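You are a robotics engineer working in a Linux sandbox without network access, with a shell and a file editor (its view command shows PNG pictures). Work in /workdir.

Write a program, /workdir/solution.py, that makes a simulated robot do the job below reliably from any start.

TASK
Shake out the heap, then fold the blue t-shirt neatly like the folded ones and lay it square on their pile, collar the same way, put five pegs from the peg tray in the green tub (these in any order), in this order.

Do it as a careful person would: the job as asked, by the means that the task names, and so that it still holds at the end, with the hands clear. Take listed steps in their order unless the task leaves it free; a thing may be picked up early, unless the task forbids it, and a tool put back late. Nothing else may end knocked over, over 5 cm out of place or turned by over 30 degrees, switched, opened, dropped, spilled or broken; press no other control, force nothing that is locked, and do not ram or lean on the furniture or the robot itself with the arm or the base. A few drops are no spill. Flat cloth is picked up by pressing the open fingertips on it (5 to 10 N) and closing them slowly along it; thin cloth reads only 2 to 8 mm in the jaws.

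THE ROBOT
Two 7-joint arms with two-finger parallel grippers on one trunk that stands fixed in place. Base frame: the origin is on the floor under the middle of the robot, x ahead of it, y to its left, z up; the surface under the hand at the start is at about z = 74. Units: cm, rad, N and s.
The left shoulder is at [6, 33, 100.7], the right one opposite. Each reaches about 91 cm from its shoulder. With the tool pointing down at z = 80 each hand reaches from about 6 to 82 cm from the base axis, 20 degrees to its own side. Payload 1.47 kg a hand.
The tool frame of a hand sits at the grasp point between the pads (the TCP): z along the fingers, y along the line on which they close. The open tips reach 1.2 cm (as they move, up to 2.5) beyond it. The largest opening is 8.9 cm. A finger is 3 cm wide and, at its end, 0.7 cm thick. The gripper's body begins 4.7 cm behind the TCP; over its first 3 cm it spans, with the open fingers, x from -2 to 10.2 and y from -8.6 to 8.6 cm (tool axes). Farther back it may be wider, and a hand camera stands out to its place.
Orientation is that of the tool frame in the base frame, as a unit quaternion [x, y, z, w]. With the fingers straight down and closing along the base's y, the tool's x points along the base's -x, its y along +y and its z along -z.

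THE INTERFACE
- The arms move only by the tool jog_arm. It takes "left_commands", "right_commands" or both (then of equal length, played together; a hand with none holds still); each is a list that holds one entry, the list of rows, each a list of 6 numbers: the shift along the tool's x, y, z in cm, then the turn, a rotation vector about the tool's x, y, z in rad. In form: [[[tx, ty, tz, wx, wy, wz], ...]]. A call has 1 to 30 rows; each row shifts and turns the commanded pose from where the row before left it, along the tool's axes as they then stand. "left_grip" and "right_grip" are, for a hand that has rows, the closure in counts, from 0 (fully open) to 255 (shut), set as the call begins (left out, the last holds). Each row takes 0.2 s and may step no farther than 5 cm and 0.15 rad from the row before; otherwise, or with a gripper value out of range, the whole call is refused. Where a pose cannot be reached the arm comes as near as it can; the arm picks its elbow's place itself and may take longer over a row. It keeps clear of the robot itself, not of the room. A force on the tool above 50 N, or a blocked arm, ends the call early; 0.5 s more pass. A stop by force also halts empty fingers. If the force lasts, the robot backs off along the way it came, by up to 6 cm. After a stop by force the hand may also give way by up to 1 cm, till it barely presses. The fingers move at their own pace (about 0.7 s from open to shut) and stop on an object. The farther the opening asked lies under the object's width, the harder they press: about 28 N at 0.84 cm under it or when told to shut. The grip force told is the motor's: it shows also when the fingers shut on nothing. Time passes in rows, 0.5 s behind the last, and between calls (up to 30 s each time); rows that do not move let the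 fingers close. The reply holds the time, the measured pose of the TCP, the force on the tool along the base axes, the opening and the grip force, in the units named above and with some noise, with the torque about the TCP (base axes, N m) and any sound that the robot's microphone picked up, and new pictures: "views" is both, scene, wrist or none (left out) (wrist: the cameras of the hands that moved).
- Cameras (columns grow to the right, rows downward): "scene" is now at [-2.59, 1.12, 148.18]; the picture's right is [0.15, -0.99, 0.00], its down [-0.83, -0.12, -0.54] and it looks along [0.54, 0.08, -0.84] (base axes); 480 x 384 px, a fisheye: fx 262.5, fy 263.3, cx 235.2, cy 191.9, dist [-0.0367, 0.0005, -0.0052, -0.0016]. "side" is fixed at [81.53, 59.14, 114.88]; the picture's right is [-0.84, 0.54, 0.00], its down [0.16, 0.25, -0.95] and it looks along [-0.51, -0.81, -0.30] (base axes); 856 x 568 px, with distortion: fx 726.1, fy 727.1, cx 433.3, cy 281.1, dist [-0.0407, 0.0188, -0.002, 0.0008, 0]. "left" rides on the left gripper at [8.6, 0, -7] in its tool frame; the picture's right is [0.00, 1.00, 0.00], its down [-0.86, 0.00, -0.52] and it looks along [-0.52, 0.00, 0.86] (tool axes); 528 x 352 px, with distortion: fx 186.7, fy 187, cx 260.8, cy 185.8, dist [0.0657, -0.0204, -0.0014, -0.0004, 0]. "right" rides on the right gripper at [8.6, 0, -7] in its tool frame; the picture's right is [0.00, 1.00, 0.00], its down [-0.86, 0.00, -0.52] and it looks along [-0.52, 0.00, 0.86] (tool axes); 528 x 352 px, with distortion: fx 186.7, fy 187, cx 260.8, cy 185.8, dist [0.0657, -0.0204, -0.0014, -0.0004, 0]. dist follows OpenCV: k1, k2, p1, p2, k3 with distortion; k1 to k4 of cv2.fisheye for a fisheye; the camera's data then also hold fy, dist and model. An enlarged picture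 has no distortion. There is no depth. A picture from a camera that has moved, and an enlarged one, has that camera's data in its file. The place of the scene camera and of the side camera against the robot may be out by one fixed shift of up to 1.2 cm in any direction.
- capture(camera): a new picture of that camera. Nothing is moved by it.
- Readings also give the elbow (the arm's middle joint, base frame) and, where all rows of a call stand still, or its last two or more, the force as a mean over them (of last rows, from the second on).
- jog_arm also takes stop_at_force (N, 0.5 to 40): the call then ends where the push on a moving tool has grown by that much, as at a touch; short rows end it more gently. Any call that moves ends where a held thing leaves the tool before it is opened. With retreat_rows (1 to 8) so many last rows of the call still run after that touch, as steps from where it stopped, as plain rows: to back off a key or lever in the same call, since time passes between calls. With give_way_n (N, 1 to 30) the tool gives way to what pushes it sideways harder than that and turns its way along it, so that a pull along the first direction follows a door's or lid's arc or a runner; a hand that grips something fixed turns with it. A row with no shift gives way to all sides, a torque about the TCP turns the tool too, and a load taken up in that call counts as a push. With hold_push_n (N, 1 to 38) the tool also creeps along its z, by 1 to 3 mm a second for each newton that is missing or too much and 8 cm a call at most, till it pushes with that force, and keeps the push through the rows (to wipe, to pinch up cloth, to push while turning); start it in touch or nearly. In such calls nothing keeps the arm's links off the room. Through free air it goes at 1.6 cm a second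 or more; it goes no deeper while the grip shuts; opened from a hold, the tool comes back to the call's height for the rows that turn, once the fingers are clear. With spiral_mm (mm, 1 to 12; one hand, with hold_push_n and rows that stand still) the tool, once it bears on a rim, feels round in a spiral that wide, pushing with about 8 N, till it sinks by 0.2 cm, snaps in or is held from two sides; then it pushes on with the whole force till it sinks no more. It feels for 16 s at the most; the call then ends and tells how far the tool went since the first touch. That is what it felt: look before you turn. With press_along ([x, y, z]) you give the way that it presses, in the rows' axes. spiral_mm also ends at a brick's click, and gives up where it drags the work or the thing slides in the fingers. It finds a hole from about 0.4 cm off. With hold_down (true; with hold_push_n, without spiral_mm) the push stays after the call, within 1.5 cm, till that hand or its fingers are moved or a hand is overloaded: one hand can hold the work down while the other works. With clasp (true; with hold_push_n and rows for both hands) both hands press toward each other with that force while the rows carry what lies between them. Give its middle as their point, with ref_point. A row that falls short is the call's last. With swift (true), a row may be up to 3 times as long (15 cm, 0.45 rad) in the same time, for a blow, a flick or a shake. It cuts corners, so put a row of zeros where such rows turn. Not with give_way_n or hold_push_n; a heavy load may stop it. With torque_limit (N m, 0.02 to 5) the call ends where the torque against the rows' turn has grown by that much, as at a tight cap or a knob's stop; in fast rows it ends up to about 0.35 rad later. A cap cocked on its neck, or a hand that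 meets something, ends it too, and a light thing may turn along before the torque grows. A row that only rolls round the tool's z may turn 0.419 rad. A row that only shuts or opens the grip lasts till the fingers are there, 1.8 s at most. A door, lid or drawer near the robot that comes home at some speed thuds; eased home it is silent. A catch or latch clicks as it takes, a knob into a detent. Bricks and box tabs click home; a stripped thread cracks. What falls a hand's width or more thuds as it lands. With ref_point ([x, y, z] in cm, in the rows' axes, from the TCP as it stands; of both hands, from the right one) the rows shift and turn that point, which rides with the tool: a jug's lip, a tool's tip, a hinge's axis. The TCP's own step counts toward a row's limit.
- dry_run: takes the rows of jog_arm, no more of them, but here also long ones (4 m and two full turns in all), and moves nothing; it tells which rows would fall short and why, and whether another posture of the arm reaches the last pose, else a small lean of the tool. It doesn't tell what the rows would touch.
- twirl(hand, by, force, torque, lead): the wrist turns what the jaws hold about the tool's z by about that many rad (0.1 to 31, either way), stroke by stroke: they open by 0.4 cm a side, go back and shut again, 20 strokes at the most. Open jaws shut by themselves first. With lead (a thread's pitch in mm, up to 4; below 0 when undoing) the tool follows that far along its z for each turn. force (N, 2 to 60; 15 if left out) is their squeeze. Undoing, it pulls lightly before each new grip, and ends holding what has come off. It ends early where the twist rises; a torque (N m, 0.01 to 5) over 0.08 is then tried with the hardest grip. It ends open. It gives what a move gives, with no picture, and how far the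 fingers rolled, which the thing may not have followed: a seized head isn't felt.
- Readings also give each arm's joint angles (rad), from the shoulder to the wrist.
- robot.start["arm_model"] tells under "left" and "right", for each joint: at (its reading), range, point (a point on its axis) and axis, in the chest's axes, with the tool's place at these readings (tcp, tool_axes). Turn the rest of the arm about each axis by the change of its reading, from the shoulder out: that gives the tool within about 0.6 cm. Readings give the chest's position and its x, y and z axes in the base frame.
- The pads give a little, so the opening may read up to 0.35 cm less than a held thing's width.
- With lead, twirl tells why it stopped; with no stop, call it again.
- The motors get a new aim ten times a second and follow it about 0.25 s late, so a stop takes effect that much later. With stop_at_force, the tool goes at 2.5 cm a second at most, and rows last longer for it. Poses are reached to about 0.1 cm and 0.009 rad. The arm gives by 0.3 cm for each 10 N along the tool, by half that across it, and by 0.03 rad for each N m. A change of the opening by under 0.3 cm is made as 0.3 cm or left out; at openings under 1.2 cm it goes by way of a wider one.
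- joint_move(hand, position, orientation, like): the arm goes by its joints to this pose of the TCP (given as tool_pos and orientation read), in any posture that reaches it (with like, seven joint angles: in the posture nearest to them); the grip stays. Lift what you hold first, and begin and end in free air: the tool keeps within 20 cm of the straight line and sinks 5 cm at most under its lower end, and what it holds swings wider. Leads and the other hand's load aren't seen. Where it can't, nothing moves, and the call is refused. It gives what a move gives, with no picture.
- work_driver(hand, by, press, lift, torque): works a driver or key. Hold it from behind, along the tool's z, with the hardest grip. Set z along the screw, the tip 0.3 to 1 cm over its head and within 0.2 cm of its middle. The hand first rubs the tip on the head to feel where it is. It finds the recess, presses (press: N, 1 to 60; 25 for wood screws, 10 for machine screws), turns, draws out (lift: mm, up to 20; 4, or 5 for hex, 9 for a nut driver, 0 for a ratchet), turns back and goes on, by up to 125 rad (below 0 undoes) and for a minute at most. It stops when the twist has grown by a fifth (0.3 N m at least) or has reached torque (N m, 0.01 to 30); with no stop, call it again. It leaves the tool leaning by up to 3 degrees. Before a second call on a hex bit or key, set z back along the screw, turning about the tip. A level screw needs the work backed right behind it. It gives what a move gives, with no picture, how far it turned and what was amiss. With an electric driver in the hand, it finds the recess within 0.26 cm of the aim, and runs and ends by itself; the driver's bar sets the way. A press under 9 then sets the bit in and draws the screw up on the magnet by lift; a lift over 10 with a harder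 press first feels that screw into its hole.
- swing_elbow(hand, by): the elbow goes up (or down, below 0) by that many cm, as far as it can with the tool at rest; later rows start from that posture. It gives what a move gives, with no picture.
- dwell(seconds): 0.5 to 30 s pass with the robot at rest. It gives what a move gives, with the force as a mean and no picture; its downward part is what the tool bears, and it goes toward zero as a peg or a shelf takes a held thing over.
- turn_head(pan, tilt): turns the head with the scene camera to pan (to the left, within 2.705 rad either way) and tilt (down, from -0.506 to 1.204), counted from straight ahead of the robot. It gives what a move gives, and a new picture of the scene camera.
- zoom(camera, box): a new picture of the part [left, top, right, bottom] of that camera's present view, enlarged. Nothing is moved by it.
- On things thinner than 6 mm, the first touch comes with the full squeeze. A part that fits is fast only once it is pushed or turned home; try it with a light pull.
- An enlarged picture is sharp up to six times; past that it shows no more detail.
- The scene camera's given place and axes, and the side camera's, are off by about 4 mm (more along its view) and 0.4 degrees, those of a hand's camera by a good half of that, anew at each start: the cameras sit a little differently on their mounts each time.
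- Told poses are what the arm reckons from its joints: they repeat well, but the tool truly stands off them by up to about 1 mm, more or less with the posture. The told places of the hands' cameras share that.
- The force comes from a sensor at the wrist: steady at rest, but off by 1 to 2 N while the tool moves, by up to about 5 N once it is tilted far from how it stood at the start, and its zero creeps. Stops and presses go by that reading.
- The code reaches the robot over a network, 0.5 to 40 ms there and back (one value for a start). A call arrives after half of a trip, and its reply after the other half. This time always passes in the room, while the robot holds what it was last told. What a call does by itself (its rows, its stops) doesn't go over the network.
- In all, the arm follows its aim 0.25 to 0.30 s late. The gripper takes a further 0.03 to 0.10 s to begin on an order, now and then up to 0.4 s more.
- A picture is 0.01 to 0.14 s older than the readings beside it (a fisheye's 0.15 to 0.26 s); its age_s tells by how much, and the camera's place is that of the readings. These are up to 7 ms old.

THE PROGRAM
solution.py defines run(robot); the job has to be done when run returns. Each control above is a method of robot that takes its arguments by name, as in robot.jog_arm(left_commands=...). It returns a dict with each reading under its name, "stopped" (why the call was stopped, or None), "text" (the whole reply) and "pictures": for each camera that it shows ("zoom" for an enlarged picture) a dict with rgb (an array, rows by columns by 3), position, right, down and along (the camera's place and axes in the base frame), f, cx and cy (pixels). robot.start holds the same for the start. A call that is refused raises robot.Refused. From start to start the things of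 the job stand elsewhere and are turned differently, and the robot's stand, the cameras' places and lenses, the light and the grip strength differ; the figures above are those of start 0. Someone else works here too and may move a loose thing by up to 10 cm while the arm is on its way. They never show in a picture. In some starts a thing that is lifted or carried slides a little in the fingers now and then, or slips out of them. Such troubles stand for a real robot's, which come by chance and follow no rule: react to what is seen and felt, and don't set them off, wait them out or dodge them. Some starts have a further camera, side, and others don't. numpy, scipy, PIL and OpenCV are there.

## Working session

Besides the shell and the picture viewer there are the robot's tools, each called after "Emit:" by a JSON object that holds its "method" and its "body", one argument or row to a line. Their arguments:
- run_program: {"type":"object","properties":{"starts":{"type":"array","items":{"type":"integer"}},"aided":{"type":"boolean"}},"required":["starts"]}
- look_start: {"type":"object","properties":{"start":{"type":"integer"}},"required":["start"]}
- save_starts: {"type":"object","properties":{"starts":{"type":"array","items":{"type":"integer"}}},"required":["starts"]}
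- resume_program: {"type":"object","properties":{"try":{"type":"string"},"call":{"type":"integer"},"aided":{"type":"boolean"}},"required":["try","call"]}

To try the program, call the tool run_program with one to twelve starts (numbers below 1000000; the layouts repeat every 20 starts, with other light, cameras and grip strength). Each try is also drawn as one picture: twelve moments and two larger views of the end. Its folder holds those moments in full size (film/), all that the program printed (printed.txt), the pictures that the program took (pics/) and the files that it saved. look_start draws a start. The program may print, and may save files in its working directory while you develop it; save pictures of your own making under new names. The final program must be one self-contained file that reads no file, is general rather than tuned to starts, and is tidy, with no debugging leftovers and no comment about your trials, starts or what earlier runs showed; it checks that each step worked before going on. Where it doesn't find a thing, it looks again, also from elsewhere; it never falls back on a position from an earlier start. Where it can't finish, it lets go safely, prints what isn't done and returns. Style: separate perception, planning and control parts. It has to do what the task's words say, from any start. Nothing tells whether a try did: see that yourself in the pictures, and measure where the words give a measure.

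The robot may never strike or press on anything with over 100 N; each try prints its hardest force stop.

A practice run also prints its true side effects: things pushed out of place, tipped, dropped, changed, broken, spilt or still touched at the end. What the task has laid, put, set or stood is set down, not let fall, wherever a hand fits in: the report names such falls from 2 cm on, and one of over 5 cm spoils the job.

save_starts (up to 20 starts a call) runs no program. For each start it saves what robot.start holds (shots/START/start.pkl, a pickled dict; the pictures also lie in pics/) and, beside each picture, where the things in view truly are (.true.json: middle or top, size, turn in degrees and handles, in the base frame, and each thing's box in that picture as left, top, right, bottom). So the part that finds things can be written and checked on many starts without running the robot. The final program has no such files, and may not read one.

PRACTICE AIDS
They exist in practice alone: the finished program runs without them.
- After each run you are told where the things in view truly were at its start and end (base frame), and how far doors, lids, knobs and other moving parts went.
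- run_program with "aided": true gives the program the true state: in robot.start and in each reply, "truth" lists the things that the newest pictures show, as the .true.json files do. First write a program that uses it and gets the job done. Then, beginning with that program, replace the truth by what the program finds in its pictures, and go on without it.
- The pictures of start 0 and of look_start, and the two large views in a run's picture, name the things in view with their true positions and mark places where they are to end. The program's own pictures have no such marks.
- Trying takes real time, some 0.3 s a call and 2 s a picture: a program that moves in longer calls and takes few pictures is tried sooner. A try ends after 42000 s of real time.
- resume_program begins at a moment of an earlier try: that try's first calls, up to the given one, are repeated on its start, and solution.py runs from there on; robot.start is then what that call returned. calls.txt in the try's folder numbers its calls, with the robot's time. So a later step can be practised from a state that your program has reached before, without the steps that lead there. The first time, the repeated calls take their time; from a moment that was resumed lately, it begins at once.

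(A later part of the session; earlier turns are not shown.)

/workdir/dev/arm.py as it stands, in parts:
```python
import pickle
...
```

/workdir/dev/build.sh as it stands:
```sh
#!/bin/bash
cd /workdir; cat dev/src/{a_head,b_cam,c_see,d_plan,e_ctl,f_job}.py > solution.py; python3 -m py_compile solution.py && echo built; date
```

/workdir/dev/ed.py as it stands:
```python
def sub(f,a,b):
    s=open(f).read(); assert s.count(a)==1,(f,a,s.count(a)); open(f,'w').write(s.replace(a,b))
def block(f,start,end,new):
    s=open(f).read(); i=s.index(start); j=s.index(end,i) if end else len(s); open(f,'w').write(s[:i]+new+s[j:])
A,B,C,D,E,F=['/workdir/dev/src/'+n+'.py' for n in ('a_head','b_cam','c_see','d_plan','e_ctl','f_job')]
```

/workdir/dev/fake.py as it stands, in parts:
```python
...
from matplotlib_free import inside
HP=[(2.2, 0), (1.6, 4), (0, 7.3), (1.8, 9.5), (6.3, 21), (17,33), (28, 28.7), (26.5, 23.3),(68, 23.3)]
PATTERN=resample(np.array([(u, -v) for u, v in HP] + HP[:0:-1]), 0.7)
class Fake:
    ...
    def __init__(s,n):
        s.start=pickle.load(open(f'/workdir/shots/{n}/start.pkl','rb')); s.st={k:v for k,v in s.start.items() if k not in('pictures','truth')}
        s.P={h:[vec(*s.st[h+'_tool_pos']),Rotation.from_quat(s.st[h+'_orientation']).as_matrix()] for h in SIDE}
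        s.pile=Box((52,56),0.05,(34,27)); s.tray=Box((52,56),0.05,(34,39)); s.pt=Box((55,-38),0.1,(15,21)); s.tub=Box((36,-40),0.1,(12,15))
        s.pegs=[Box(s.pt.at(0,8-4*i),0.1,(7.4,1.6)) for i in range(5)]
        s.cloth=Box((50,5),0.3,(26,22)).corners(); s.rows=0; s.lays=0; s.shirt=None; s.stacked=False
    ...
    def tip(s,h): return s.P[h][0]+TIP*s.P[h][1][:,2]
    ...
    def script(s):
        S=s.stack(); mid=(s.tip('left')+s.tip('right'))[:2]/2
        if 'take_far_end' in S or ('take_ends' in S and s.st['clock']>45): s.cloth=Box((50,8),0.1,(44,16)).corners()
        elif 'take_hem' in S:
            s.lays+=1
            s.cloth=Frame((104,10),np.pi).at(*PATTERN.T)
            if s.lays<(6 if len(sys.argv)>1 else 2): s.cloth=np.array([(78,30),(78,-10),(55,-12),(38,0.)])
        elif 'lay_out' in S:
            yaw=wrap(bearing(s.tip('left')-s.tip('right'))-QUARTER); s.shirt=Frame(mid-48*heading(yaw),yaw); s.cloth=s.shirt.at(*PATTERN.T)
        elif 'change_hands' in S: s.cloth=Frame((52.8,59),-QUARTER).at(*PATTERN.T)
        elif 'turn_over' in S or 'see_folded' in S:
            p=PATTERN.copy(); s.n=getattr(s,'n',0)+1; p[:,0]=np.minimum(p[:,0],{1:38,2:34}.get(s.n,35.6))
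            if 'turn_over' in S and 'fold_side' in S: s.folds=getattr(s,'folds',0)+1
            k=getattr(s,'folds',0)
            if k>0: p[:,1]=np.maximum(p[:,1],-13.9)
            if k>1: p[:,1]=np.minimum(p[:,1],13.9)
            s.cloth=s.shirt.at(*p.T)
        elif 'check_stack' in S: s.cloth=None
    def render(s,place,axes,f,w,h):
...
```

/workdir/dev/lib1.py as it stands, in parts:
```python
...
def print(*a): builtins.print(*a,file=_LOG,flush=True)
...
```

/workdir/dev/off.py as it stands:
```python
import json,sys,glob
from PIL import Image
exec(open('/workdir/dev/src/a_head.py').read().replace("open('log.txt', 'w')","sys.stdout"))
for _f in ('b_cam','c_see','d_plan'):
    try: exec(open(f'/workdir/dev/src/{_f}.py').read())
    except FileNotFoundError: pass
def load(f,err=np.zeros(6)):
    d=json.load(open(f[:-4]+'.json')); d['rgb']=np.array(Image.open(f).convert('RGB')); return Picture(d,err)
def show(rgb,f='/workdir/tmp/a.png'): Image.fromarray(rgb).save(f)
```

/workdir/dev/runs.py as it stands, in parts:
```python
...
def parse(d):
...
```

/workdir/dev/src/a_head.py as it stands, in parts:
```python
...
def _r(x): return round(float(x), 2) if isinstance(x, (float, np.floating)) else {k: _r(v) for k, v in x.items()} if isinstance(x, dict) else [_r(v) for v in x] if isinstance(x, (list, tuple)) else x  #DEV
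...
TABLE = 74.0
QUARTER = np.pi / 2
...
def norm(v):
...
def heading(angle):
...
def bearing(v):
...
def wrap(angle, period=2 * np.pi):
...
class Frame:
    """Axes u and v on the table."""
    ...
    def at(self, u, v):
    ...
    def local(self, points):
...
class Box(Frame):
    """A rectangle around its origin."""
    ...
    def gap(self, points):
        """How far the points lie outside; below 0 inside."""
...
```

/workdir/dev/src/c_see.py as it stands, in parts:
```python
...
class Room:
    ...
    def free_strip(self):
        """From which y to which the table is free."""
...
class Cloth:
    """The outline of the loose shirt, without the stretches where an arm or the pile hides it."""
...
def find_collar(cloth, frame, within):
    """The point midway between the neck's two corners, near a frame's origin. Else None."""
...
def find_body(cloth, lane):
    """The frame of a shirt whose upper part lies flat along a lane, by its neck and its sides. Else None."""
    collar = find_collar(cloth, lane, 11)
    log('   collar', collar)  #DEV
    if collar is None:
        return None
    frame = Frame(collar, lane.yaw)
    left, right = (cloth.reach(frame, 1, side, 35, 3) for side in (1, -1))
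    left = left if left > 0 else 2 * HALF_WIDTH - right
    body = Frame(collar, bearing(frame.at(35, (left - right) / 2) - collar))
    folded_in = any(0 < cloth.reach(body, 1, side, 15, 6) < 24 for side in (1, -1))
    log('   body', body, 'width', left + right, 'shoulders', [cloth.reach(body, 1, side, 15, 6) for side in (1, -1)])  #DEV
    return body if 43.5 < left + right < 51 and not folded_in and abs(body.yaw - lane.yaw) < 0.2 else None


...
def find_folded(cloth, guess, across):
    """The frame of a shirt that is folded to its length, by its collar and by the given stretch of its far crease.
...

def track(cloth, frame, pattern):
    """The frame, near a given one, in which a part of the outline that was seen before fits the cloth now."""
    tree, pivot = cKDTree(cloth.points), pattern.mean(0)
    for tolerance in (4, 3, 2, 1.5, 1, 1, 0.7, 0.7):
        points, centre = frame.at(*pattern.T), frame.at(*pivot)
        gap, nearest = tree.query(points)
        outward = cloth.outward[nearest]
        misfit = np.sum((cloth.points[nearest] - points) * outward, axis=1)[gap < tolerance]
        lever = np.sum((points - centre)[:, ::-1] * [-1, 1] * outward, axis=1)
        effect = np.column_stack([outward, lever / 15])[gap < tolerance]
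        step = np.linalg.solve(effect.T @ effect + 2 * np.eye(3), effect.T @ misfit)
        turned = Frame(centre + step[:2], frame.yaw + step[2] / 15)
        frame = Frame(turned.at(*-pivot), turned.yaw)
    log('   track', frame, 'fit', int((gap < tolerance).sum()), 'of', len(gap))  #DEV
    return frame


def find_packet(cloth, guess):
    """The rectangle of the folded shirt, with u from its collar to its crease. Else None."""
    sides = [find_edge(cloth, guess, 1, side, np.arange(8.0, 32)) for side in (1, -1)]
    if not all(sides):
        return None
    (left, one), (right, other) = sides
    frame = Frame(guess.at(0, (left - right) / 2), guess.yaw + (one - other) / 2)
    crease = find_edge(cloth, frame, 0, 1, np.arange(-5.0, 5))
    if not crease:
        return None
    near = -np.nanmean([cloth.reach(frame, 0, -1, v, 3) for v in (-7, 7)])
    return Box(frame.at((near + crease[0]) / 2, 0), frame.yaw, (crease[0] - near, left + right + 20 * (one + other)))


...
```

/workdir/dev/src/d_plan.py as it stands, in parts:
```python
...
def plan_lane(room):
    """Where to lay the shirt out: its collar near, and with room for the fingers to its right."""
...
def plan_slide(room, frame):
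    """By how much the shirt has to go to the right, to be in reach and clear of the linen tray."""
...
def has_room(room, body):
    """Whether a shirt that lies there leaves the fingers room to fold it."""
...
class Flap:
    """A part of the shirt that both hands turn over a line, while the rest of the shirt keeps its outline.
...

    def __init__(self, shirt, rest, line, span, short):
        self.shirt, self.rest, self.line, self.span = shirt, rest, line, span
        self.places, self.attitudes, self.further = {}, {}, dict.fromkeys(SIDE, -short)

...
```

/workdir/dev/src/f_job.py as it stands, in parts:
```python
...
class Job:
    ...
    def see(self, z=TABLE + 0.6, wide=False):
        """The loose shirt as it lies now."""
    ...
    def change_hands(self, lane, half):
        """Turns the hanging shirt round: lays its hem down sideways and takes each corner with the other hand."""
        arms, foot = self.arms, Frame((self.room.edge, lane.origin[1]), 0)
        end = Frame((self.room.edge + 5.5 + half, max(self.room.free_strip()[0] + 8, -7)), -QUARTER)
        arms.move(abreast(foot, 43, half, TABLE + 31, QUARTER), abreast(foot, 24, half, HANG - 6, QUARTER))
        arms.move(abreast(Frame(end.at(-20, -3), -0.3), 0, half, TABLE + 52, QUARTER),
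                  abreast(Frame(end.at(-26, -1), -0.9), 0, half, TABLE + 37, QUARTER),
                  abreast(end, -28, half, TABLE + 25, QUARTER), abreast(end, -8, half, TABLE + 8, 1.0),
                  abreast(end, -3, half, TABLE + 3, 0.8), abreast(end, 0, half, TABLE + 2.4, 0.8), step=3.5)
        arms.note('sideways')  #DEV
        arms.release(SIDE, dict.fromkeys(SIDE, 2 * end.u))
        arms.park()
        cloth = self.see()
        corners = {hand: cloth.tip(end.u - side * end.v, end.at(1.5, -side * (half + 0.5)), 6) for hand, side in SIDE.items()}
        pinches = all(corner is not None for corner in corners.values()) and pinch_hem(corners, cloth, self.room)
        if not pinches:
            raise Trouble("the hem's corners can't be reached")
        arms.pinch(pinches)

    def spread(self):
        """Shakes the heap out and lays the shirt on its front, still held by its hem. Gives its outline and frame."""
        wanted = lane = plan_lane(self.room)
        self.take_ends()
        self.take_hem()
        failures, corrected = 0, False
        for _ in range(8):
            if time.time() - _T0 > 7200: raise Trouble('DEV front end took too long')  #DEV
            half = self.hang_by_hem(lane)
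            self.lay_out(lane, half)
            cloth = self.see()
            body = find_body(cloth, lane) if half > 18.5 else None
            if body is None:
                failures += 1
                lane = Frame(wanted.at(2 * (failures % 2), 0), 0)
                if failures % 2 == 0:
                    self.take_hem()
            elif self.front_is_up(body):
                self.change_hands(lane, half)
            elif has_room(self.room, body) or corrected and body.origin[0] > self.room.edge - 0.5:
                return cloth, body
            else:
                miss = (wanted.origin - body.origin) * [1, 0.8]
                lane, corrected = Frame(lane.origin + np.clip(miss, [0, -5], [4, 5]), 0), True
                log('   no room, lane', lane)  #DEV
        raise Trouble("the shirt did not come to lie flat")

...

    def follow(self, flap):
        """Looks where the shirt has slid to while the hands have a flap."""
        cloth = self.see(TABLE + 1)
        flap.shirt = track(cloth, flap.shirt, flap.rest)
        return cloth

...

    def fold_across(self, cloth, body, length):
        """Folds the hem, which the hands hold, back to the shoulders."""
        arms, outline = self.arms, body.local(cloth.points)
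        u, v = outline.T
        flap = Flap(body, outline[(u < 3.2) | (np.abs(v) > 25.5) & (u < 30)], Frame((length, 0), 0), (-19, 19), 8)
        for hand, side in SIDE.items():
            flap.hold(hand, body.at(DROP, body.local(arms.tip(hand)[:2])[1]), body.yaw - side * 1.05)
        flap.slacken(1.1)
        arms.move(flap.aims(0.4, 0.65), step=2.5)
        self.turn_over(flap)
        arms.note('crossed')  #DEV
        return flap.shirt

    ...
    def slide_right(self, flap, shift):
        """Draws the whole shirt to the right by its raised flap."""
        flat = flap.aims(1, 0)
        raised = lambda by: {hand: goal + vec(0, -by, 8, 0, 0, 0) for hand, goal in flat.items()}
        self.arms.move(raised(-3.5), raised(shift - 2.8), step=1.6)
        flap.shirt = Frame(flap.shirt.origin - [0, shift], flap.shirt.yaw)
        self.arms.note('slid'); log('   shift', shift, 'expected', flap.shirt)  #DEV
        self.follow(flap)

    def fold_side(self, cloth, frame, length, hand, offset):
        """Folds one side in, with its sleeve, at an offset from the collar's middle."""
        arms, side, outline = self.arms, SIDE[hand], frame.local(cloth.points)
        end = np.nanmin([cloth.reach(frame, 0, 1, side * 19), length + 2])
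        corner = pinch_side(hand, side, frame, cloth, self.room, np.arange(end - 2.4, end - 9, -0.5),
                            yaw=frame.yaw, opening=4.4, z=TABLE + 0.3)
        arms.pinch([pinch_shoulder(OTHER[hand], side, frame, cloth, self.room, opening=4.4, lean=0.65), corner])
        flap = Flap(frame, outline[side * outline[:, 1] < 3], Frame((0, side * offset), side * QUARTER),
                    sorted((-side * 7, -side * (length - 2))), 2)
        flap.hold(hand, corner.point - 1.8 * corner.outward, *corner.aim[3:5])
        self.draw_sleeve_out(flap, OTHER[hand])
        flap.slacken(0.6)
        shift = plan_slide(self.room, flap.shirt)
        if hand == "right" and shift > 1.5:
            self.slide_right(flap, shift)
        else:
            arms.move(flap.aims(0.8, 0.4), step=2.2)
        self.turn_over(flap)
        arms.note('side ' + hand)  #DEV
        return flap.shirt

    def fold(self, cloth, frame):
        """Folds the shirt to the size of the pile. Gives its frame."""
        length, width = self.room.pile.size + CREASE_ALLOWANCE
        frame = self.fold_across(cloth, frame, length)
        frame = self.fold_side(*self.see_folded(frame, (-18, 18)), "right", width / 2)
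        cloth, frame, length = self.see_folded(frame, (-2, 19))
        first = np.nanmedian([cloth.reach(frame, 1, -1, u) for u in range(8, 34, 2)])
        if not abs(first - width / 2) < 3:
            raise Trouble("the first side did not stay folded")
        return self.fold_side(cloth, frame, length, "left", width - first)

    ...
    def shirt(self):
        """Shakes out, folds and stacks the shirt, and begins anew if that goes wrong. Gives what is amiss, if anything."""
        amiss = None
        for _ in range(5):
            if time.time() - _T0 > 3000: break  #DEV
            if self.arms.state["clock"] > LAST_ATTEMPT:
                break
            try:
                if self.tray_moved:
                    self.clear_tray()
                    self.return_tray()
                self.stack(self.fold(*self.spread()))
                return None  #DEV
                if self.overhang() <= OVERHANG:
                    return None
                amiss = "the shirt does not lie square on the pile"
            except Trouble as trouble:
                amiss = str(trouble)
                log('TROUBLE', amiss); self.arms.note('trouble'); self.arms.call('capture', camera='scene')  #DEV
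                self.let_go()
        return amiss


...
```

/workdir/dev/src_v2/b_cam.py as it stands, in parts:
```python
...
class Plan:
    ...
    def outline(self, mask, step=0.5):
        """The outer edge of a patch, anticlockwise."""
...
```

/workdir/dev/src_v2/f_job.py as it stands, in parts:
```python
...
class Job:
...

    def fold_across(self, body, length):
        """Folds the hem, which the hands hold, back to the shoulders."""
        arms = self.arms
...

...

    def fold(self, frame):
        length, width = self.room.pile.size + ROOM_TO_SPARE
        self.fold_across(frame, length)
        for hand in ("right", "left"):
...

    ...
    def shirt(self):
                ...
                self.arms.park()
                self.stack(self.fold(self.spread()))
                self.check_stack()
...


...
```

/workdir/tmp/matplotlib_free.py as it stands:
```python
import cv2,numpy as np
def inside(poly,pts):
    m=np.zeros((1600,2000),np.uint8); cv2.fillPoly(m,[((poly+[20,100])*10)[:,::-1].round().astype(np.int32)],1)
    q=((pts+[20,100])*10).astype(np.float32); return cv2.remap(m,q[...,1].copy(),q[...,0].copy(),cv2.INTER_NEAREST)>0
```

```bash
cd /workdir && cat > tmp/w7.py <<'E'
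exec(open('/workdir/dev/off.py').read()); exec(open('/workdir/dev/runs.py').read())
log=lambda *a: None
for k in (8,9,10,11,12,13,14,15,16,17,18,19):
    zs,notes=parse(f'/workdir/runs/029_start{k}'); room=zs[-1]['room']; lane=plan_lane(room)
    print(k,'strip',_r(list(room.free_strip())),'lane',lane,'slide',round(plan_slide(room,lane),1),'room',has_room(room,lane),[has_room(room,Frame(lane.origin+[0,d],0)) for d in (-3,-1.5,1.5,3)])
    N={n['tag']:n for n in notes}
    if 'crossed' not in N: continue
    cl=lambda z,h=1: Cloth(load(z['file'],z['err']),room,[],TABLE+h)
    c0=N['hem lay']['call']; seq=[z for z in zs if z['call']>c0]; c=cl(seq[0],.6); fr=find_body(c,Frame(N['hem lay']['truth'][4,:2],0.05))
    if fr is None: print('  nobody'); continue
    o=fr.local(c.points); u,v=o.T; rest=o[(u<3.2)|(abs(v)>25.5)&(u<30)]
    stage=0; ends=[N[t]['call'] for t in ('crossed','side right','side left') if t in N]
    for z in seq[2:]:
        if stage>=len(ends) and stage<3: break
        try: c=cl(z)
        except Trouble: continue
        col=find_collar(c,fr,5)
        if stage<3 and z['call']<ends[stage]:
            fr=track(c,fr,rest); print('   track',z['call'],fr,'collar diff',None if col is None else col-fr.origin)
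        elif stage<2:
            fr=find_folded(c,fr,[(-18,18),(-2,19)][stage]); o=fr.local(c.points); rest=o[[-1,1][stage]*o[:,1]<3]; stage+=1; print('  folded',z['call'],fr)
        else:
            p=find_packet(c,fr); print('  packet',z['call'],p,p and round(p.gap(c.points).max(),1),p and col is not None and p.local(col)); break
E
python3 tmp/w7.py
```

```text
8 strip [-22.55, 40.78] lane <[31.7 10.5] 0.0 > slide 5.7 room True [True, True, True, True]
   track 105 <[30.8  8.3] 2.8 > collar diff [ 0.  -0.3]
   track 107 <[30.7  8.4] 2.7 > collar diff [-0.  -0.4]
   track 109 <[30.2  8.2] 3.6 > collar diff [ 0.1 -0.2]
  folded 116 <[30.2  7.9] 4.6 >
   track 124 <[30.   7.7] 3.1 > collar diff [-0.1 -0. ]
   track 126 <[30.   7.8] 2.9 > collar diff [-0.1 -0. ]
  folded 133 <[29.7  7.7] 4.7 >
9 strip [-16.57, 44.27] lane <[31.5 16. ] 0.0 > slide 10.0 room True [True, True, True, True]
10 strip [-21.63, 39.85] lane <[29. 11.] 0.0 > slide 7.2 room True [True, True, True, True]
   track 104 <[23.6  2. ] 10.3 > collar diff [ 0.1 -0.4]
   track 106 <[23.5  5.5] 3.0 > collar diff [ 0.2 -3.7]
   track 108 <[23.7  9. ] -6.5 > collar diff [-0.2 -7.1]
  folded 115 <[23.7  9. ] 5.0 >
   track 123 <[22.8  9.3] 0.9 > collar diff None
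   track 125 <[22.8  9.3] 0.8 > collar diff None
  folded 132 <[22.8  9.3] 5.4 >
   track 140 <[23.   9.5] 9.5 > collar diff None
   track 142 <[23.2  9.7] 7.6 > collar diff None
   track 144 <[23.2  9.7] 7.5 > collar diff None
  packet 151 <[40.7  6.2] 7.0 [36.5 30.2]> 1.9 False
11 strip [-31.19, 29.19] lane <[31.7  1.5] 0.0 > slide 8.3 room True [True, True, True, True]
   track 135 <[29.7 -1.9] 5.1 > collar diff [ 0.1 -0.2]
   track 137 <[29.7 -2. ] 5.0 > collar diff [ 0.  -0.1]
   track 139 <[29.7 -2. ] 5.0 > collar diff [ 0.  -0.1]
   track 141 <[29.7 -1.9] 4.8 > collar diff [ 0.1 -0.1]
  folded 148 <[29.6 -2.1] 3.9 >
   track 156 <[29.7 -2.7] 3.3 > collar diff [0.1 0.1]
   track 158 <[29.7 -3. ] 2.9 > collar diff [0.2 0.6]
   track 160 <[29.7 -3. ] 2.7 > collar diff [0.2 0.6]
  folded 167 <[29.7 -2.5] 3.9 >
   track 175 <[30.3 -1.6] 5.7 > collar diff [ 0.2 -0.3]
   track 177 <[30.3 -1.6] 5.3 > collar diff [ 0.2 -0.3]
  packet 184 <[48.  -0.3] 5.4 [35.7 29.5]> 0.9 [-17.9   0.1]
12 strip [-16.36, 44.97] lane <[31.5 16. ] 0.0 > slide 10.0 room True [True, True, True, True]
   track 116 <[28.1 10. ] 7.1 > collar diff [-0.  -0.1]
   track 118 <[28.1 10.2] 6.8 > collar diff [-0.  -0.2]
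   track 120 <[27.9 10.1] 7.3 > collar diff [ 0.  -0.4]
  folded 127 <[28.   9.7] 8.1 >
   track 135 <[28.   8.8] 7.1 > collar diff [-0.3  0.6]
   track 137 <[27.9  8.9] 6.7 > collar diff [-0.3  0.4]
  folded 144 <[27.6  9.3] 7.3 >
   track 152 <[28.   9.7] 9.2 > collar diff [ 0.1 -0. ]
   track 154 <[28.   9.7] 8.9 > collar diff [ 0.1 -0.1]
  packet 161 <[45.8 12.5] 8.7 [36.1 29. ]> 0.6 [-18.  -0.]
13 strip [-18.41, 37.17] lane <[31.9 11.5] 0.0 > slide 10.3 room True [True, True, True, False]
  nobody
14 strip [-10.22, 45.38] lane <[31.5 21. ] 0.0 > slide 14.2 room True [True, True, True, False]
15 strip [-14.52, 47.25] lane <[31.3 17.5] 0.0 > slide 11.5 room True [True, True, True, True]
16 strip [-18.83, 36.95] lane <[29.   9.5] 0.0 > slide 8.5 room True [True, True, True, True]
17 strip [-15.25, 44.82] lane <[29.  16.5] 0.0 > slide 10.5 room True [True, True, True, True]
   track 135 <[22.1 12.2] 7.8 > collar diff [ 0.1 -0.2]
   track 137 <[22.1 12.1] 7.9 > collar diff [ 0.  -0.2]
   track 139 <[22.1 12. ] 8.2 > collar diff [-0.1 -0. ]
  folded 146 <[22.1 12. ] 8.0 >
18 strip [-24.63, 42.27] lane <[29.  8.] 0.0 > slide 2.0 room True [True, True, True, True]
   track 159 <[24.4  9. ] -0.7 > collar diff [-0.1 -0.4]
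   track 161 <[24.4  9. ] -0.4 > collar diff [-0.1 -0.2]
   track 163 <[24.4  8.5] 0.0 > collar diff [0.  0.4]
  folded 170 <[24.3  8.9] -2.0 >
   track 178 <[24.4  8. ] -2.7 > collar diff [-0.2 -0.1]
   track 180 <[24.4  7.9] -2.8 > collar diff [-0.1 -0. ]
  folded 187 <[24.2  7.9] -2.4 >
   track 195 <[24.5  8.7] -1.7 > collar diff [-0.1 -0.4]
  packet 202 <[42.3  9.4] -1.5 [35.6 27.6]> 1.0 [-17.7  -1.6]
19 strip [-20.6, 41.48] lane <[29.  10.5] 0.0 > slide 5.0 room True [True, True, True, True]
   track 107 <[26.1  5.6] 4.2 > collar diff [0.1 0.1]
   track 109 <[26.1  5.8] 4.3 > collar diff [ 0.1 -0.3]
   track 111 <[26.1  5.4] 4.6 > collar diff [0.1 0. ]
  folded 118 <[26.1  5.6] 3.9 >
   track 126 <[26.2  5.3] 3.1 > collar diff [-0.4  0. ]
   track 128 <[26.1  5.5] 2.7 > collar diff [-0.3  0.1]
  folded 135 <[25.6  5.9] 2.1 >
   track 143 <[26.   6.2] 4.3 > collar diff [ 0.1 -0.3]
   track 145 <[26.   6.1] 4.4 > collar diff [ 0.1 -0.2]
  packet 152 <[43.9  8. ] 4.2 [36. 29.]> 1.1 [-17.9  -0.7]
```

```bash
cd /workdir && python3 - <<'EOF'
exec(open('/workdir/dev/ed.py').read())
block(C,"def track(","def find_packet(",'''def track(cloth, guess, pattern, within):
    """The frame in which a part of the outline that was seen before fits the cloth now, or else the guess."""
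    tree, pivot, frame = cKDTree(cloth.points), pattern.mean(0), guess
    for tolerance in np.geomspace(within, 0.7, 8):
        points, centre = frame.at(*pattern.T), frame.at(*pivot)
        gap, nearest = tree.query(points)
        outward, near = cloth.outward[nearest], gap < tolerance
        misfit = np.sum((cloth.points[nearest] - points) * outward, axis=1)[near]
        lever = np.sum((points - centre)[:, ::-1] * [-1, 1] * outward, axis=1)
        effect = np.column_stack([outward, lever / 15])[near]
        step = np.linalg.solve(effect.T @ effect + 2 * np.eye(3), effect.T @ misfit)
        turned = Frame(centre + step[:2], frame.yaw + step[2] / 15)
        frame = Frame(turned.at(*-pivot), turned.yaw)
    log('   track', frame, 'fit', int(near.sum()), 'of', len(gap), 'collar', find_collar(cloth, frame, 5))  #DEV
    return frame if near.mean() > 0.3 and norm(frame.origin - guess.origin) < 1.5 * within else guess


''')
sub(F,'''    def follow(self, flap):
        """Looks where the shirt has slid to while the hands have a flap."""
        cloth = self.see(TABLE + 1)
        flap.shirt = track(cloth, flap.shirt, flap.rest)
''','''    def follow(self, flap, within=2.0):
        """Looks where the shirt has slid to while the hands have a flap."""
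        cloth = self.see(TABLE + 1)
        if flap.rest is not None:
            flap.shirt = track(cloth, flap.shirt, flap.rest, within)
''')
sub(F,'''log('   shift', shift, 'expected', flap.shirt)  #DEV
        self.follow(flap)
''','''log('   shift', shift, 'expected', flap.shirt)  #DEV
        self.follow(flap, 5)
''')
sub(F,'''    def fold_across(self, cloth, body, length):''','''    def fold_across(self, body, length):''')
sub(F,'''        arms, outline = self.arms, body.local(cloth.points)
        u, v = outline.T
        flap = Flap(body, outline[(u < 3.2) | (np.abs(v) > 25.5) & (u < 30)], Frame((length, 0), 0), (-19, 19), 8)
''','''        arms, flap = self.arms, Flap(body, Frame((length, 0), 0), (-19, 19), 8)
''')
sub(F,'''        flap = Flap(frame, outline[side * outline[:, 1] < 3], Frame((0, side * offset), side * QUARTER),
                    sorted((-side * 7, -side * (length - 2))), 2)
''','''        flap = Flap(frame, Frame((0, side * offset), side * QUARTER), sorted((-side * 7, -side * (length - 2))), 2,
                    rest=outline[side * outline[:, 1] < 3])
''')
sub(D,"def __init__(self, shirt, rest, line, span, short):","def __init__(self, shirt, line, span, short, rest=None):")
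sub(F,"def fold(self, cloth, frame):","def fold(self, frame):")
sub(F,"self.fold_across(cloth, frame, length)","self.fold_across(frame, length)")
sub(F,"self.fold(*self.spread())","self.fold(self.spread())")
sub(F," Gives its outline and frame."," Gives its frame.")
sub(F,'''            cloth = self.see()
            body = find_body(cloth, lane) if half > 18.5 else None
''','''            body = find_body(self.see(), lane) if half > 18.5 else None
''')
sub(F,"return cloth, body","return body")

f='/workdir/dev/fake.py'
sub(f,"""        elif 'lay_out' in S:
            yaw=wrap(bearing(s.tip('left')-s.tip('right'))-QUARTER); s.shirt=Frame(mid-48*heading(yaw),yaw); s.cloth=s.shirt.at(*PATTERN.T)
        elif 'change_hands' in S: s.cloth=Frame((52.8,59),-QUARTER).at(*PATTERN.T)
        elif 'turn_over' in S or 'see_folded' in S:
            p=PATTERN.copy(); s.n=getattr(s,'n',0)+1; p[:,0]=np.minimum(p[:,0],{1:38,2:34}.get(s.n,35.6))
""","""        elif 'change_hands' in S: s.cloth=Frame((52.8,59),-QUARTER).at(*PATTERN.T)
        elif 'spread' in S and 'take_ends' not in S:
            yaw=wrap(bearing(s.tip('left')-s.tip('right'))-QUARTER); s.shirt=Frame(mid-52*heading(yaw),yaw); s.cloth=s.shirt.at(*PATTERN.T)
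        elif 'follow' in S or 'see_folded' in S or 'see_packet' in S:
            if 'slide_right' in S: s.shirt=Frame((s.shirt.origin[0],s.tip('right')[1]+18.7),0.02)
            p=PATTERN.copy(); s.n=getattr(s,'n',0)+1; p[:,0]=np.minimum(p[:,0],{1:38,2:33.5}.get(s.n,35.1))
""")
sub(f,"if k>0: p[:,1]=np.maximum(p[:,1],-13.9)","if k>0: p[:,1]=np.maximum(p[:,1],-13.3)")
sub(f,"if k>1: p[:,1]=np.minimum(p[:,1],13.9)","if k>1: p[:,1]=np.minimum(p[:,1],13.3)")
sub(f,"elif 'check_stack' in S: s.cloth=None","elif 'overhang' in S: s.cloth=None")
sub(f,"(17,33), (28, 28.7)","(14,29), (26, 26.7)")
sub(f,"HP=[(2.2, 0), (1.6, 4), (0, 7.3), (1.8, 9.5)","HP=[(1.8, 0), (1.4, 4.5), (-0.3, 7.1), (2.0, 8.6)")
sub(f,"s.pile=Box((52,56),0.05,(34,27)); s.tray=Box((52,56),0.05,(34,39)); s.pt=Box((55,-38),0.1,(15,21)); s.tub=Box((36,-40),0.1,(12,15))","s.pile=Box((52,60),0.05,(34,27)); s.tray=Box((52,60),0.05,(39,34)); s.pt=Box((38,-28),0.1,(15,21)); s.tub=Box((56,-26),0.1,(12,15))")
EOF
dev/build.sh; CHECK=1 python3 dev/fake.py 2>&1 | sed -E 's/j1j3.*//' | cut -c1-240 | grep -vE "peg|in tub"
```

```text
built
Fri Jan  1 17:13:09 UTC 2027
   anchors [array([ 0.1, -0.1,  0. ]), array([0., 0., 0.])] [-0.1  0.   0.1] [-0.  0.  0.]
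   pinch [['left', array([36.2, 10.7]), -117.46, 0.0, 0.07]]
[27 29.8s 4] shut L [36.2 10.7 75.4] 0.5 [ 0.9 -6.5  4. ] R [ 42. -32. 102.] 8.88 [-0.9  6.5 -4. ] 
[30 40.1s 4] hang L [ 43.   16.7 152. ] 0.5 [ -0.3 -16.1 -16.5] R [ 42. -32. 102.] 8.88 [ 0.3 16.1 16.5] 
[35 51.8s 5] trailed L [ 42.  48. 102.] 2.44 [ -0.  -31.2  -0. ] R [ 42. -32. 102.] 8.88 [ 0.  31.2  0. ] 
   pinch [['right', array([30.2, -0.5]), 138.65, 0.0, -0.07]]
[40 59.0s 5] shut L [ 42.  48. 102.] 2.44 [ -2.6 -10.6  -5.8] R [30.2 -0.5 75.4] 0.5 [ 2.6 10.6  5.8] 
[43 68.9s 5] hang L [ 42.  48. 102.] 2.44 [  0.3 -11.2  14.2] R [ 42.9   8.6 152. ] 0.5 [ -0.3  11.2 -14.2] 
[44 74.2s 5] trailed L [ 42.  48. 102.] 2.44 [  9.8 -12.8  -2.1] R [79.  -0.3 94. ] 0.5 [-9.8 12.8  2.1] 
   pinch [['left', array([28.9, 12.6]), -124.75, 0.0, 0.07]]
[49 81.4s 6] shut L [28.9 12.6 75.4] 0.5 [10.2 -2.6  3.8] R [79.  -0.3 94. ] 0.5 [-10.2   2.6  -3.8] 
   span 46.02 pull 0.0 slack 0.0
   span 50.02 pull 0.0 slack 0.0
   span 54.02 pull 0.0 slack 0.0
   span 58.02 pull 0.0 slack 0.0
   span 62.02 pull 3.23 slack 0.0
[59 98.8s 6] two-hand hang L [ 43.   42.8 143.5] 0.5 [-0.  -0.2 -0. ] R [ 43.  -17.4 143.5] 0.5 [0.  0.2 0. ] 
[61 106.2s 7] laid L [78.  33.7 79. ] 0.5 [ 0. -0.  0.] R [78.  -8.3 79. ] 0.5 [-0.  0. -0.] 
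   next lowest
   pinch [['right', array([40.2,  0.2]), 94.1, 0.0, -0.07]]
[68 115.0s 7] shut L [78.  33.7 79. ] 0.5 [-5.7 -5.1 -0.5] R [40.2  0.2 75.4] 0.5 [5.7 5.1 0.5] 
   span 46.02 pull 0.0 slack 0.0
   span 50.02 pull 0.0 slack 0.0
   span 54.02 pull 0.0 slack 0.0
   span 58.02 pull 0.0 slack 0.0
   span 62.02 pull 3.23 slack 0.0
[78 132.6s 8] two-hand hang L [ 43.   42.8 143.5] 0.5 [-0.  -0.2 -0. ] R [ 43.  -17.4 143.5] 0.5 [0.  0.2 0. ] 
[80 140.0s 8] laid L [78.  33.7 79. ] 0.5 [ 0. -0.  0.] R [78.  -8.3 79. ] 0.5 [-0.  0. -0.] 
   next HEM
   pinch [['left', array([37.1, 32.2]), -135.08, 0.0, 0.07], ['right', array([ 37.1, -12. ]), 134.92, 0.0, -0.07]]
[88 151.3s 9] shut L [37.1 32.2 75.4] 0.5 [-0.  -2.6 -0. ] R [ 37.1 -12.   75.4] 0.5 [0.  2.6 0. ] 
   span 42.6 pull 0.0 slack 0.0
   span 44.2 pull 0.0 slack 0.0
   span 45.8 pull 0.0 slack 0.0
   span 47.4 pull 2.24 slack 0.0
   span 48.66 pull 4.26 slack 0.0
[97 166.4s 10] hem hang L [ 44.   39.6 143.5] 0.5 [ 0.  -1.7 -0. ] R [ 44.   -8.6 143.5] 0.5 [-0.   1.7  0. ] 
[98 172.9s 10] hem lay L [82.  39.6 88. ] 0.5 [-0.  -5.7 -0. ] R [82.  -8.6 88. ] 0.5 [0.  5.7 0. ] 
   collar [30.1 15.5]
   body <[30.1 15.5] -0.0 > width 46.56 shoulders [28.24, 28.84]
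   FACING 0.0055 truth front None
   beyond [2.4 2.4 2.4 2.4 2.4 2.4 2.4 2.4 2.4 2.4 2.4 2.4 2.4 2.4 2.4 2.4 2.4 2.4 2.4]
   overshoot {'left': 2.4, 'right': 2.41} further {'left': -8, 'right': -8} tension 9.7
   beyond [-2.1 -2.1 -2.  -2.1 -2.1 -2.  -2.  -2.1 -2.1 -2.1 -2.1 -2.1 -2.1 -2.1 -2.1 -2.1 -2.1 -2.1 -2.1]
   overshoot {'left': -2.1, 'right': -2.07} further {'left': -3.93, 'right': -3.91} tension 8.1
   beyond [-29.5  -0.3  -0.3  -0.3  -0.3  -0.3  -0.3  -0.3  -0.3  -0.3  -0.3  -0.4  -0.4  -0.4  -0.4  -0.4  -0.4  -0.4  -0.4]
   overshoot {'left': -0.36, 'right': -0.34} further {'left': -9.5, 'right': -9.43} tension 6.53
[114 197.4s 13] crossed L [ 42.  48. 102.] 2.25 [ -0.  -31.2  -0. ] R [ 42. -32. 102.] 2.25 [ 0.  31.2  0. ] 
   located [29.8 15.4] [34.91, -0.0]
   folded <[29.8 15.4] 0.0 > length 34.91 [34.91, 34.91, 34.91, 34.91, 34.91] left [17.5, 24.83, 28.01, 28.07, 27.14, 23.33, 23.29] right [17.12, 24.53, 28.61, 27.93, 26.88, 23.12, 23.12]
   pinch [['left', array([ 44.1, -12.5]), -41.49, 0.65, 0.2], ['right', array([62.4, -6.9]), 0.0, 0.0, 0.07]]
[120 207.1s 14] shut L [ 44.1 -12.5  76.4] 0.5 [ 0.  0. -0.] R [62.4 -6.9 75.5] 0.5 [-0. -0.  0.] 
   track <[29.8 15.4] -0.0 > fit 62 of 165 collar None
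   track <[29.8 15.4] -0.0 > fit 62 of 165 collar None
   track <[29.8 15.4] 0.0 > fit 59 of 165 collar None
[127 210.7s 16] sleeve out L [ 46.3 -18.1  79.9] 0.5 [ 0.  0. -0.] R [62.4 -6.9 76.1] 0.5 [-0. -0.  0.] 
   places {'right': array([ 7. , 32.5]), 'left': array([20.6, 16.5])}
[128 213.8s 16] slid L [ 46.6 -25.2  82.9] 0.5 [ 0.  0. -0.] R [ 62.1 -11.6  82.9] 0.5 [-0. -0.  0.] 
   shift 9.38 expected <[29.8  6. ] 0.0 >
   track <[29.8  7.1] 0.2 > fit 27 of 165 collar [29.8  7. ]
   FAKE close {'right': array([62.1, -7.4, 80.9,  0. ,  0. ,  0. ]), 'left': array([46.6, -7.4, 92.4,  0. ,  0.6,  0. ])} (12.0, array([ 48.1,  -2.9, 102.6]), array([ 56.9, -10.4, 106. ]))
   track <[29.8  7. ] 1.0 > fit 78 of 165 collar [29.8  7.1]
   beyond [-0.2 -0.2 -0.2 -0.2 -0.4 -0.3 -0.3 -0.3 -0.3 -0.4 -0.4 -0.4 -0.4]
   overshoot {'right': -0.35, 'left': -0.29} further {'left': -2, 'right': -2} tension 0.0
[137 226.7s 18] side right L [ 42.  48. 102.] 2.25 [ -0.  -31.2  -0. ] R [ 42. -32. 102.] 2.25 [ 0.  31.2  0. ] 
   located [29.8  7.1] [34.92, -0.0]
   folded <[29.8  7.1] 1.2 > length 34.95 [34.94, 34.98, 35.0, 34.94, nan] left [17.05, 24.46, 28.63, 27.98, 27.09, 23.09, 23.15] right [13.17, 13.27, 13.13, 13.24, 13.13, 13.2, 13.21]
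   pinch [['right', array([43.4, 35.3]), 52.67, 0.65, -0.2], ['left', array([61.8, 29.9]), 1.23, 0.0, -0.07]]
[143 236.4s 18] shut L [61.8 29.9 75.5] 0.5 [-0.  0.  0.] R [43.4 35.3 76.4] 0.5 [ 0. -0. -0.] 
   track <[29.8  7. ] 1.3 > fit 44 of 130 collar None
   track <[29.8  7.1] 1.1 > fit 39 of 130 collar None
   track <[29.8  7.1] 1.2 > fit 38 of 130 collar None
[150 240.4s 20] sleeve out L [61.8 29.9 76.1] 0.5 [-0.  0.  0.] R [45.5 40.9 79.9] 0.5 [ 0. -0. -0.] 
   places {'left': array([  6.8, -32.5]), 'right': array([ 20.4, -16.5])}
   FAKE close {'left': array([61.6, 26.7, 77.6,  0. ,  0. ,  0. ]), 'right': array([45.9, 37.3, 83.1,  0.7,  0.7,  0. ])} (13.8, array([ 47.7,  28.6, 108.9]), array([40.5, 27.3, 97.2]))
   FAKE close {'left': array([61.7, 21.3, 80.6,  0. ,  0. ,  0. ]), 'right': array([46.3, 21. , 92.3,  0. ,  0.7,  0. ])} (10.8, array([ 55.4,  22.9, 106.4]), array([ 48.4,  15.9, 102.1]))
   track <[29.8  7.1] 1.3 > fit 85 of 130 collar [29.8  7.1]
   beyond [-0.3 -0.3 -0.2 -0.4 -0.4 -0.3 -0.3 -0.3 -0.5 -0.4 -0.4 -0.3 -0.3]
   overshoot {'left': -0.31, 'right': -0.35} further {'left': -2, 'right': -2} tension 0.0
[159 254.2s 21] side left L [ 42.  48. 102.] 2.25 [ -0.  -31.2  -0. ] R [ 42. -32. 102.] 2.25 [ 0.  31.2  0. ] 
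   packet <[47.2  7.4] 1.3 [34.9 26.4]> collar [29.8  7.1] gap 0.14
   pile <[51.9 60. ] 2.9 [34.1 27.2]> tray <[51.9 60. ] 1.7 [36.1 34.3]>
[167 262.6s 22] rim L [52.5 42.9 74.5] 0.5 [ -4.1 -29.4  10.8] R [ 42. -32. 102.] 2.25 [  4.1  29.4 -10.8] 
   pile <[44.4 40.5] 2.9 [34.1 27.2]> tray <[44.4 40.5] 1.7 [36.1 34.3]>
   packet <[47.2  7.4] 1.3 [34.9 26.4]> collar [29.8  7. ] gap 0.2
   pinch [['left', array([63.7, 17.7]), 91.33, 0.0, 0.07], ['right', array([64.2, -2.1]), 91.33, 0.0, 0.07]]
   FAKE close {'left': array([63.7, 17.7, 79.5,  1.6,  0. ,  0.1]), 'right': array([64.2, -2.1, 79.5,  1.6,  0. ,  0.1])} (13.8, array([64.4, 17.7, 89. ]), array([64.7,  3.9, 89. ]))
   FAKE close {'left': array([63.7, 17.7, 75.5,  1.6,  0. ,  0.1]), 'right': array([64.2, -2.1, 75.5,  1.6,  0. ,  0.1])} (13.8, array([64.4, 17.7, 85. ]), array([64.7,  3.9, 85. ]))
[180 283.3s 23] shut L [63.7 17.7 75.5] 0.5 [ 0. -0. -0.] R [64.2 -2.1 75.5] 0.5 [-0.  0.  0.] 
   FAKE close {'left': array([61.9, 17.5, 81. ,  1.6,  0. ,  0. ]), 'right': array([62.4, -1.9, 81. ,  1.6,  0. ,  0. ])} (13.4, array([61.9, 17.5, 90.5]), array([62.2,  4.1, 90.5]))
[181 288.0s 24] packet hang L [ 50.4  17.2 117.3] 0.5 [ 0. -0. -0.] R [ 50.9  -2.2 117.3] 0.5 [-0.  0.  0.] 
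[183 294.2s 24] above L [ 62.9  51.2 116.3] 0.5 [ 0. -0. -0.] R [ 63.9  31.8 116.3] 0.5 [-0.  0.  0.] 
   VARIANT 0
   FAKE close {'left': array([30.4, 49.6, 80.4,  1.6,  0. ,  0. ]), 'right': array([31.3, 30.2, 80.4,  1.6,  0. ,  0. ])} (13.4, array([30.4, 49.6, 89.9]), array([31. , 36.2, 89.9]))
[185 300.3s 24] put L [30.4 49.6 80.4] 0.5 [ 0. -0. -0.] R [31.3 30.2 80.4] 0.5 [-0.  0.  0.] 
   FAKE tight left [23.4 49.2 80.2  1.6  0.   0. ] 0.0 j 4 0.14
   FAKE close {'left': array([23.4, 49.2, 80.2,  1.6,  0. ,  0. ]), 'right': array([24.4, 29.8, 80.2,  1.6,  0. ,  0. ])} (13.4, array([23.4, 49.2, 89.7]), array([24.1, 35.8, 89.7]))
   FAKE close {'left': array([23.4, 49.2, 88. ,  1.6,  0. ,  0. ]), 'right': array([24.4, 29.8, 88. ,  1.6,  0. ,  0. ])} (13.4, array([23.4, 49.2, 97.5]), array([24.1, 35.8, 97.5]))
   STACK far,left,right / left,near,right [ 0.1 -0.8 -0.9] [-0.8 -1.3 -0.9]
[196 312.2s 25] released L [ 33.4  40.  105.4] 8.0 [  3.  -25.1  -1.2] R [ 42. -32. 102.] 2.44 [-3.  25.1  1.2] 
      None []
[199 318.7s 25] wipe down L [38.9 50.  80.3] 0.5 [ 0. -0. -0.] R [39.9 30.6 80.3] 0.5 [-0.  0.  0.] 
   FAKE tight left [22.9 49.2 80.1  1.6  0.   0. ] 0.0 j 4 0.13
   FAKE close {'left': array([22.9, 49.2, 80.1,  1.6,  0. ,  0. ]), 'right': array([23.9, 29.8, 80.1,  1.6,  0. ,  0. ])} (13.4, array([22.9, 49.2, 89.6]), array([23.6, 35.8, 89.6]))
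   FAKE close {'left': array([22.9, 49.2, 88. ,  1.6,  0. ,  0. ]), 'right': array([23.9, 29.8, 88. ,  1.6,  0. ,  0. ])} (13.4, array([22.9, 49.2, 97.5]), array([23.6, 35.8, 97.5]))
   STACK far,left,right / left,near,right [ 0.1 -0.8 -0.9] [-0.8 -1.3 -0.9]
[208 331.1s 26] wiped L [ 33.4  40.  105.4] 8.0 [  3.  -25.1  -1.2] R [ 42. -32. 102.] 0.5 [-3.  25.1  1.2] 
      None []
   FAKE close {'left': array([30.9, 49.6, 81.4,  1.6,  0. ,  0. ]), 'right': array([31.9, 30.2, 81.4,  1.6,  0. ,  0. ])} (13.4, array([30.9, 49.6, 90.9]), array([31.6, 36.2, 90.9]))
[212 339.5s 27] pressed L [30.9 49.6 81.4] 4.0 [ 0. -0. -0.] R [31.9 30.2 81.4] 4.0 [-0.  0.  0.] 
   FAKE close {'left': array([30.9, 49.6, 84.4,  1.6,  0. ,  0. ]), 'right': array([31.9, 30.2, 84.4,  1.6,  0. ,  0. ])} (13.5, array([30.9, 49.6, 93.9]), array([31.6, 36.1, 94. ]))
   FAKE close {'left': array([30.9, 49.6, 88. ,  1.6,  0. ,  0. ]), 'right': array([31.9, 30.2, 88. ,  1.6,  0. ,  0. ])} (13.8, array([30.9, 49.6, 97.5]), array([31.4, 35.8, 97.7]))
   STACK far,left,right / left,near,right [ 0.1 -0.8 -0.9] [-0.8 -1.3 -0.9]
[221 349.3s 28] patted L [ 33.4  40.  105.4] 8.0 [  3.  -25.1  -1.2] R [ 42. -32. 102.] 4.0 [-3.  25.1  1.2] 
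      None []
[225 354.5s 28] rim L [44.9 23.5 74.5] 0.5 [ -0.8 -15.    7.4] R [ 42. -32. 102.] 4.0 [ 0.8 15.  -7.4] 
[290 421.8s 31] end L [ 42.  48. 102.] 2.37 [ -0.  -31.2  -0. ] R [ 42. -32. 102.] 2.66 [ 0.  31.2  0. ] 
rows 421.8
```

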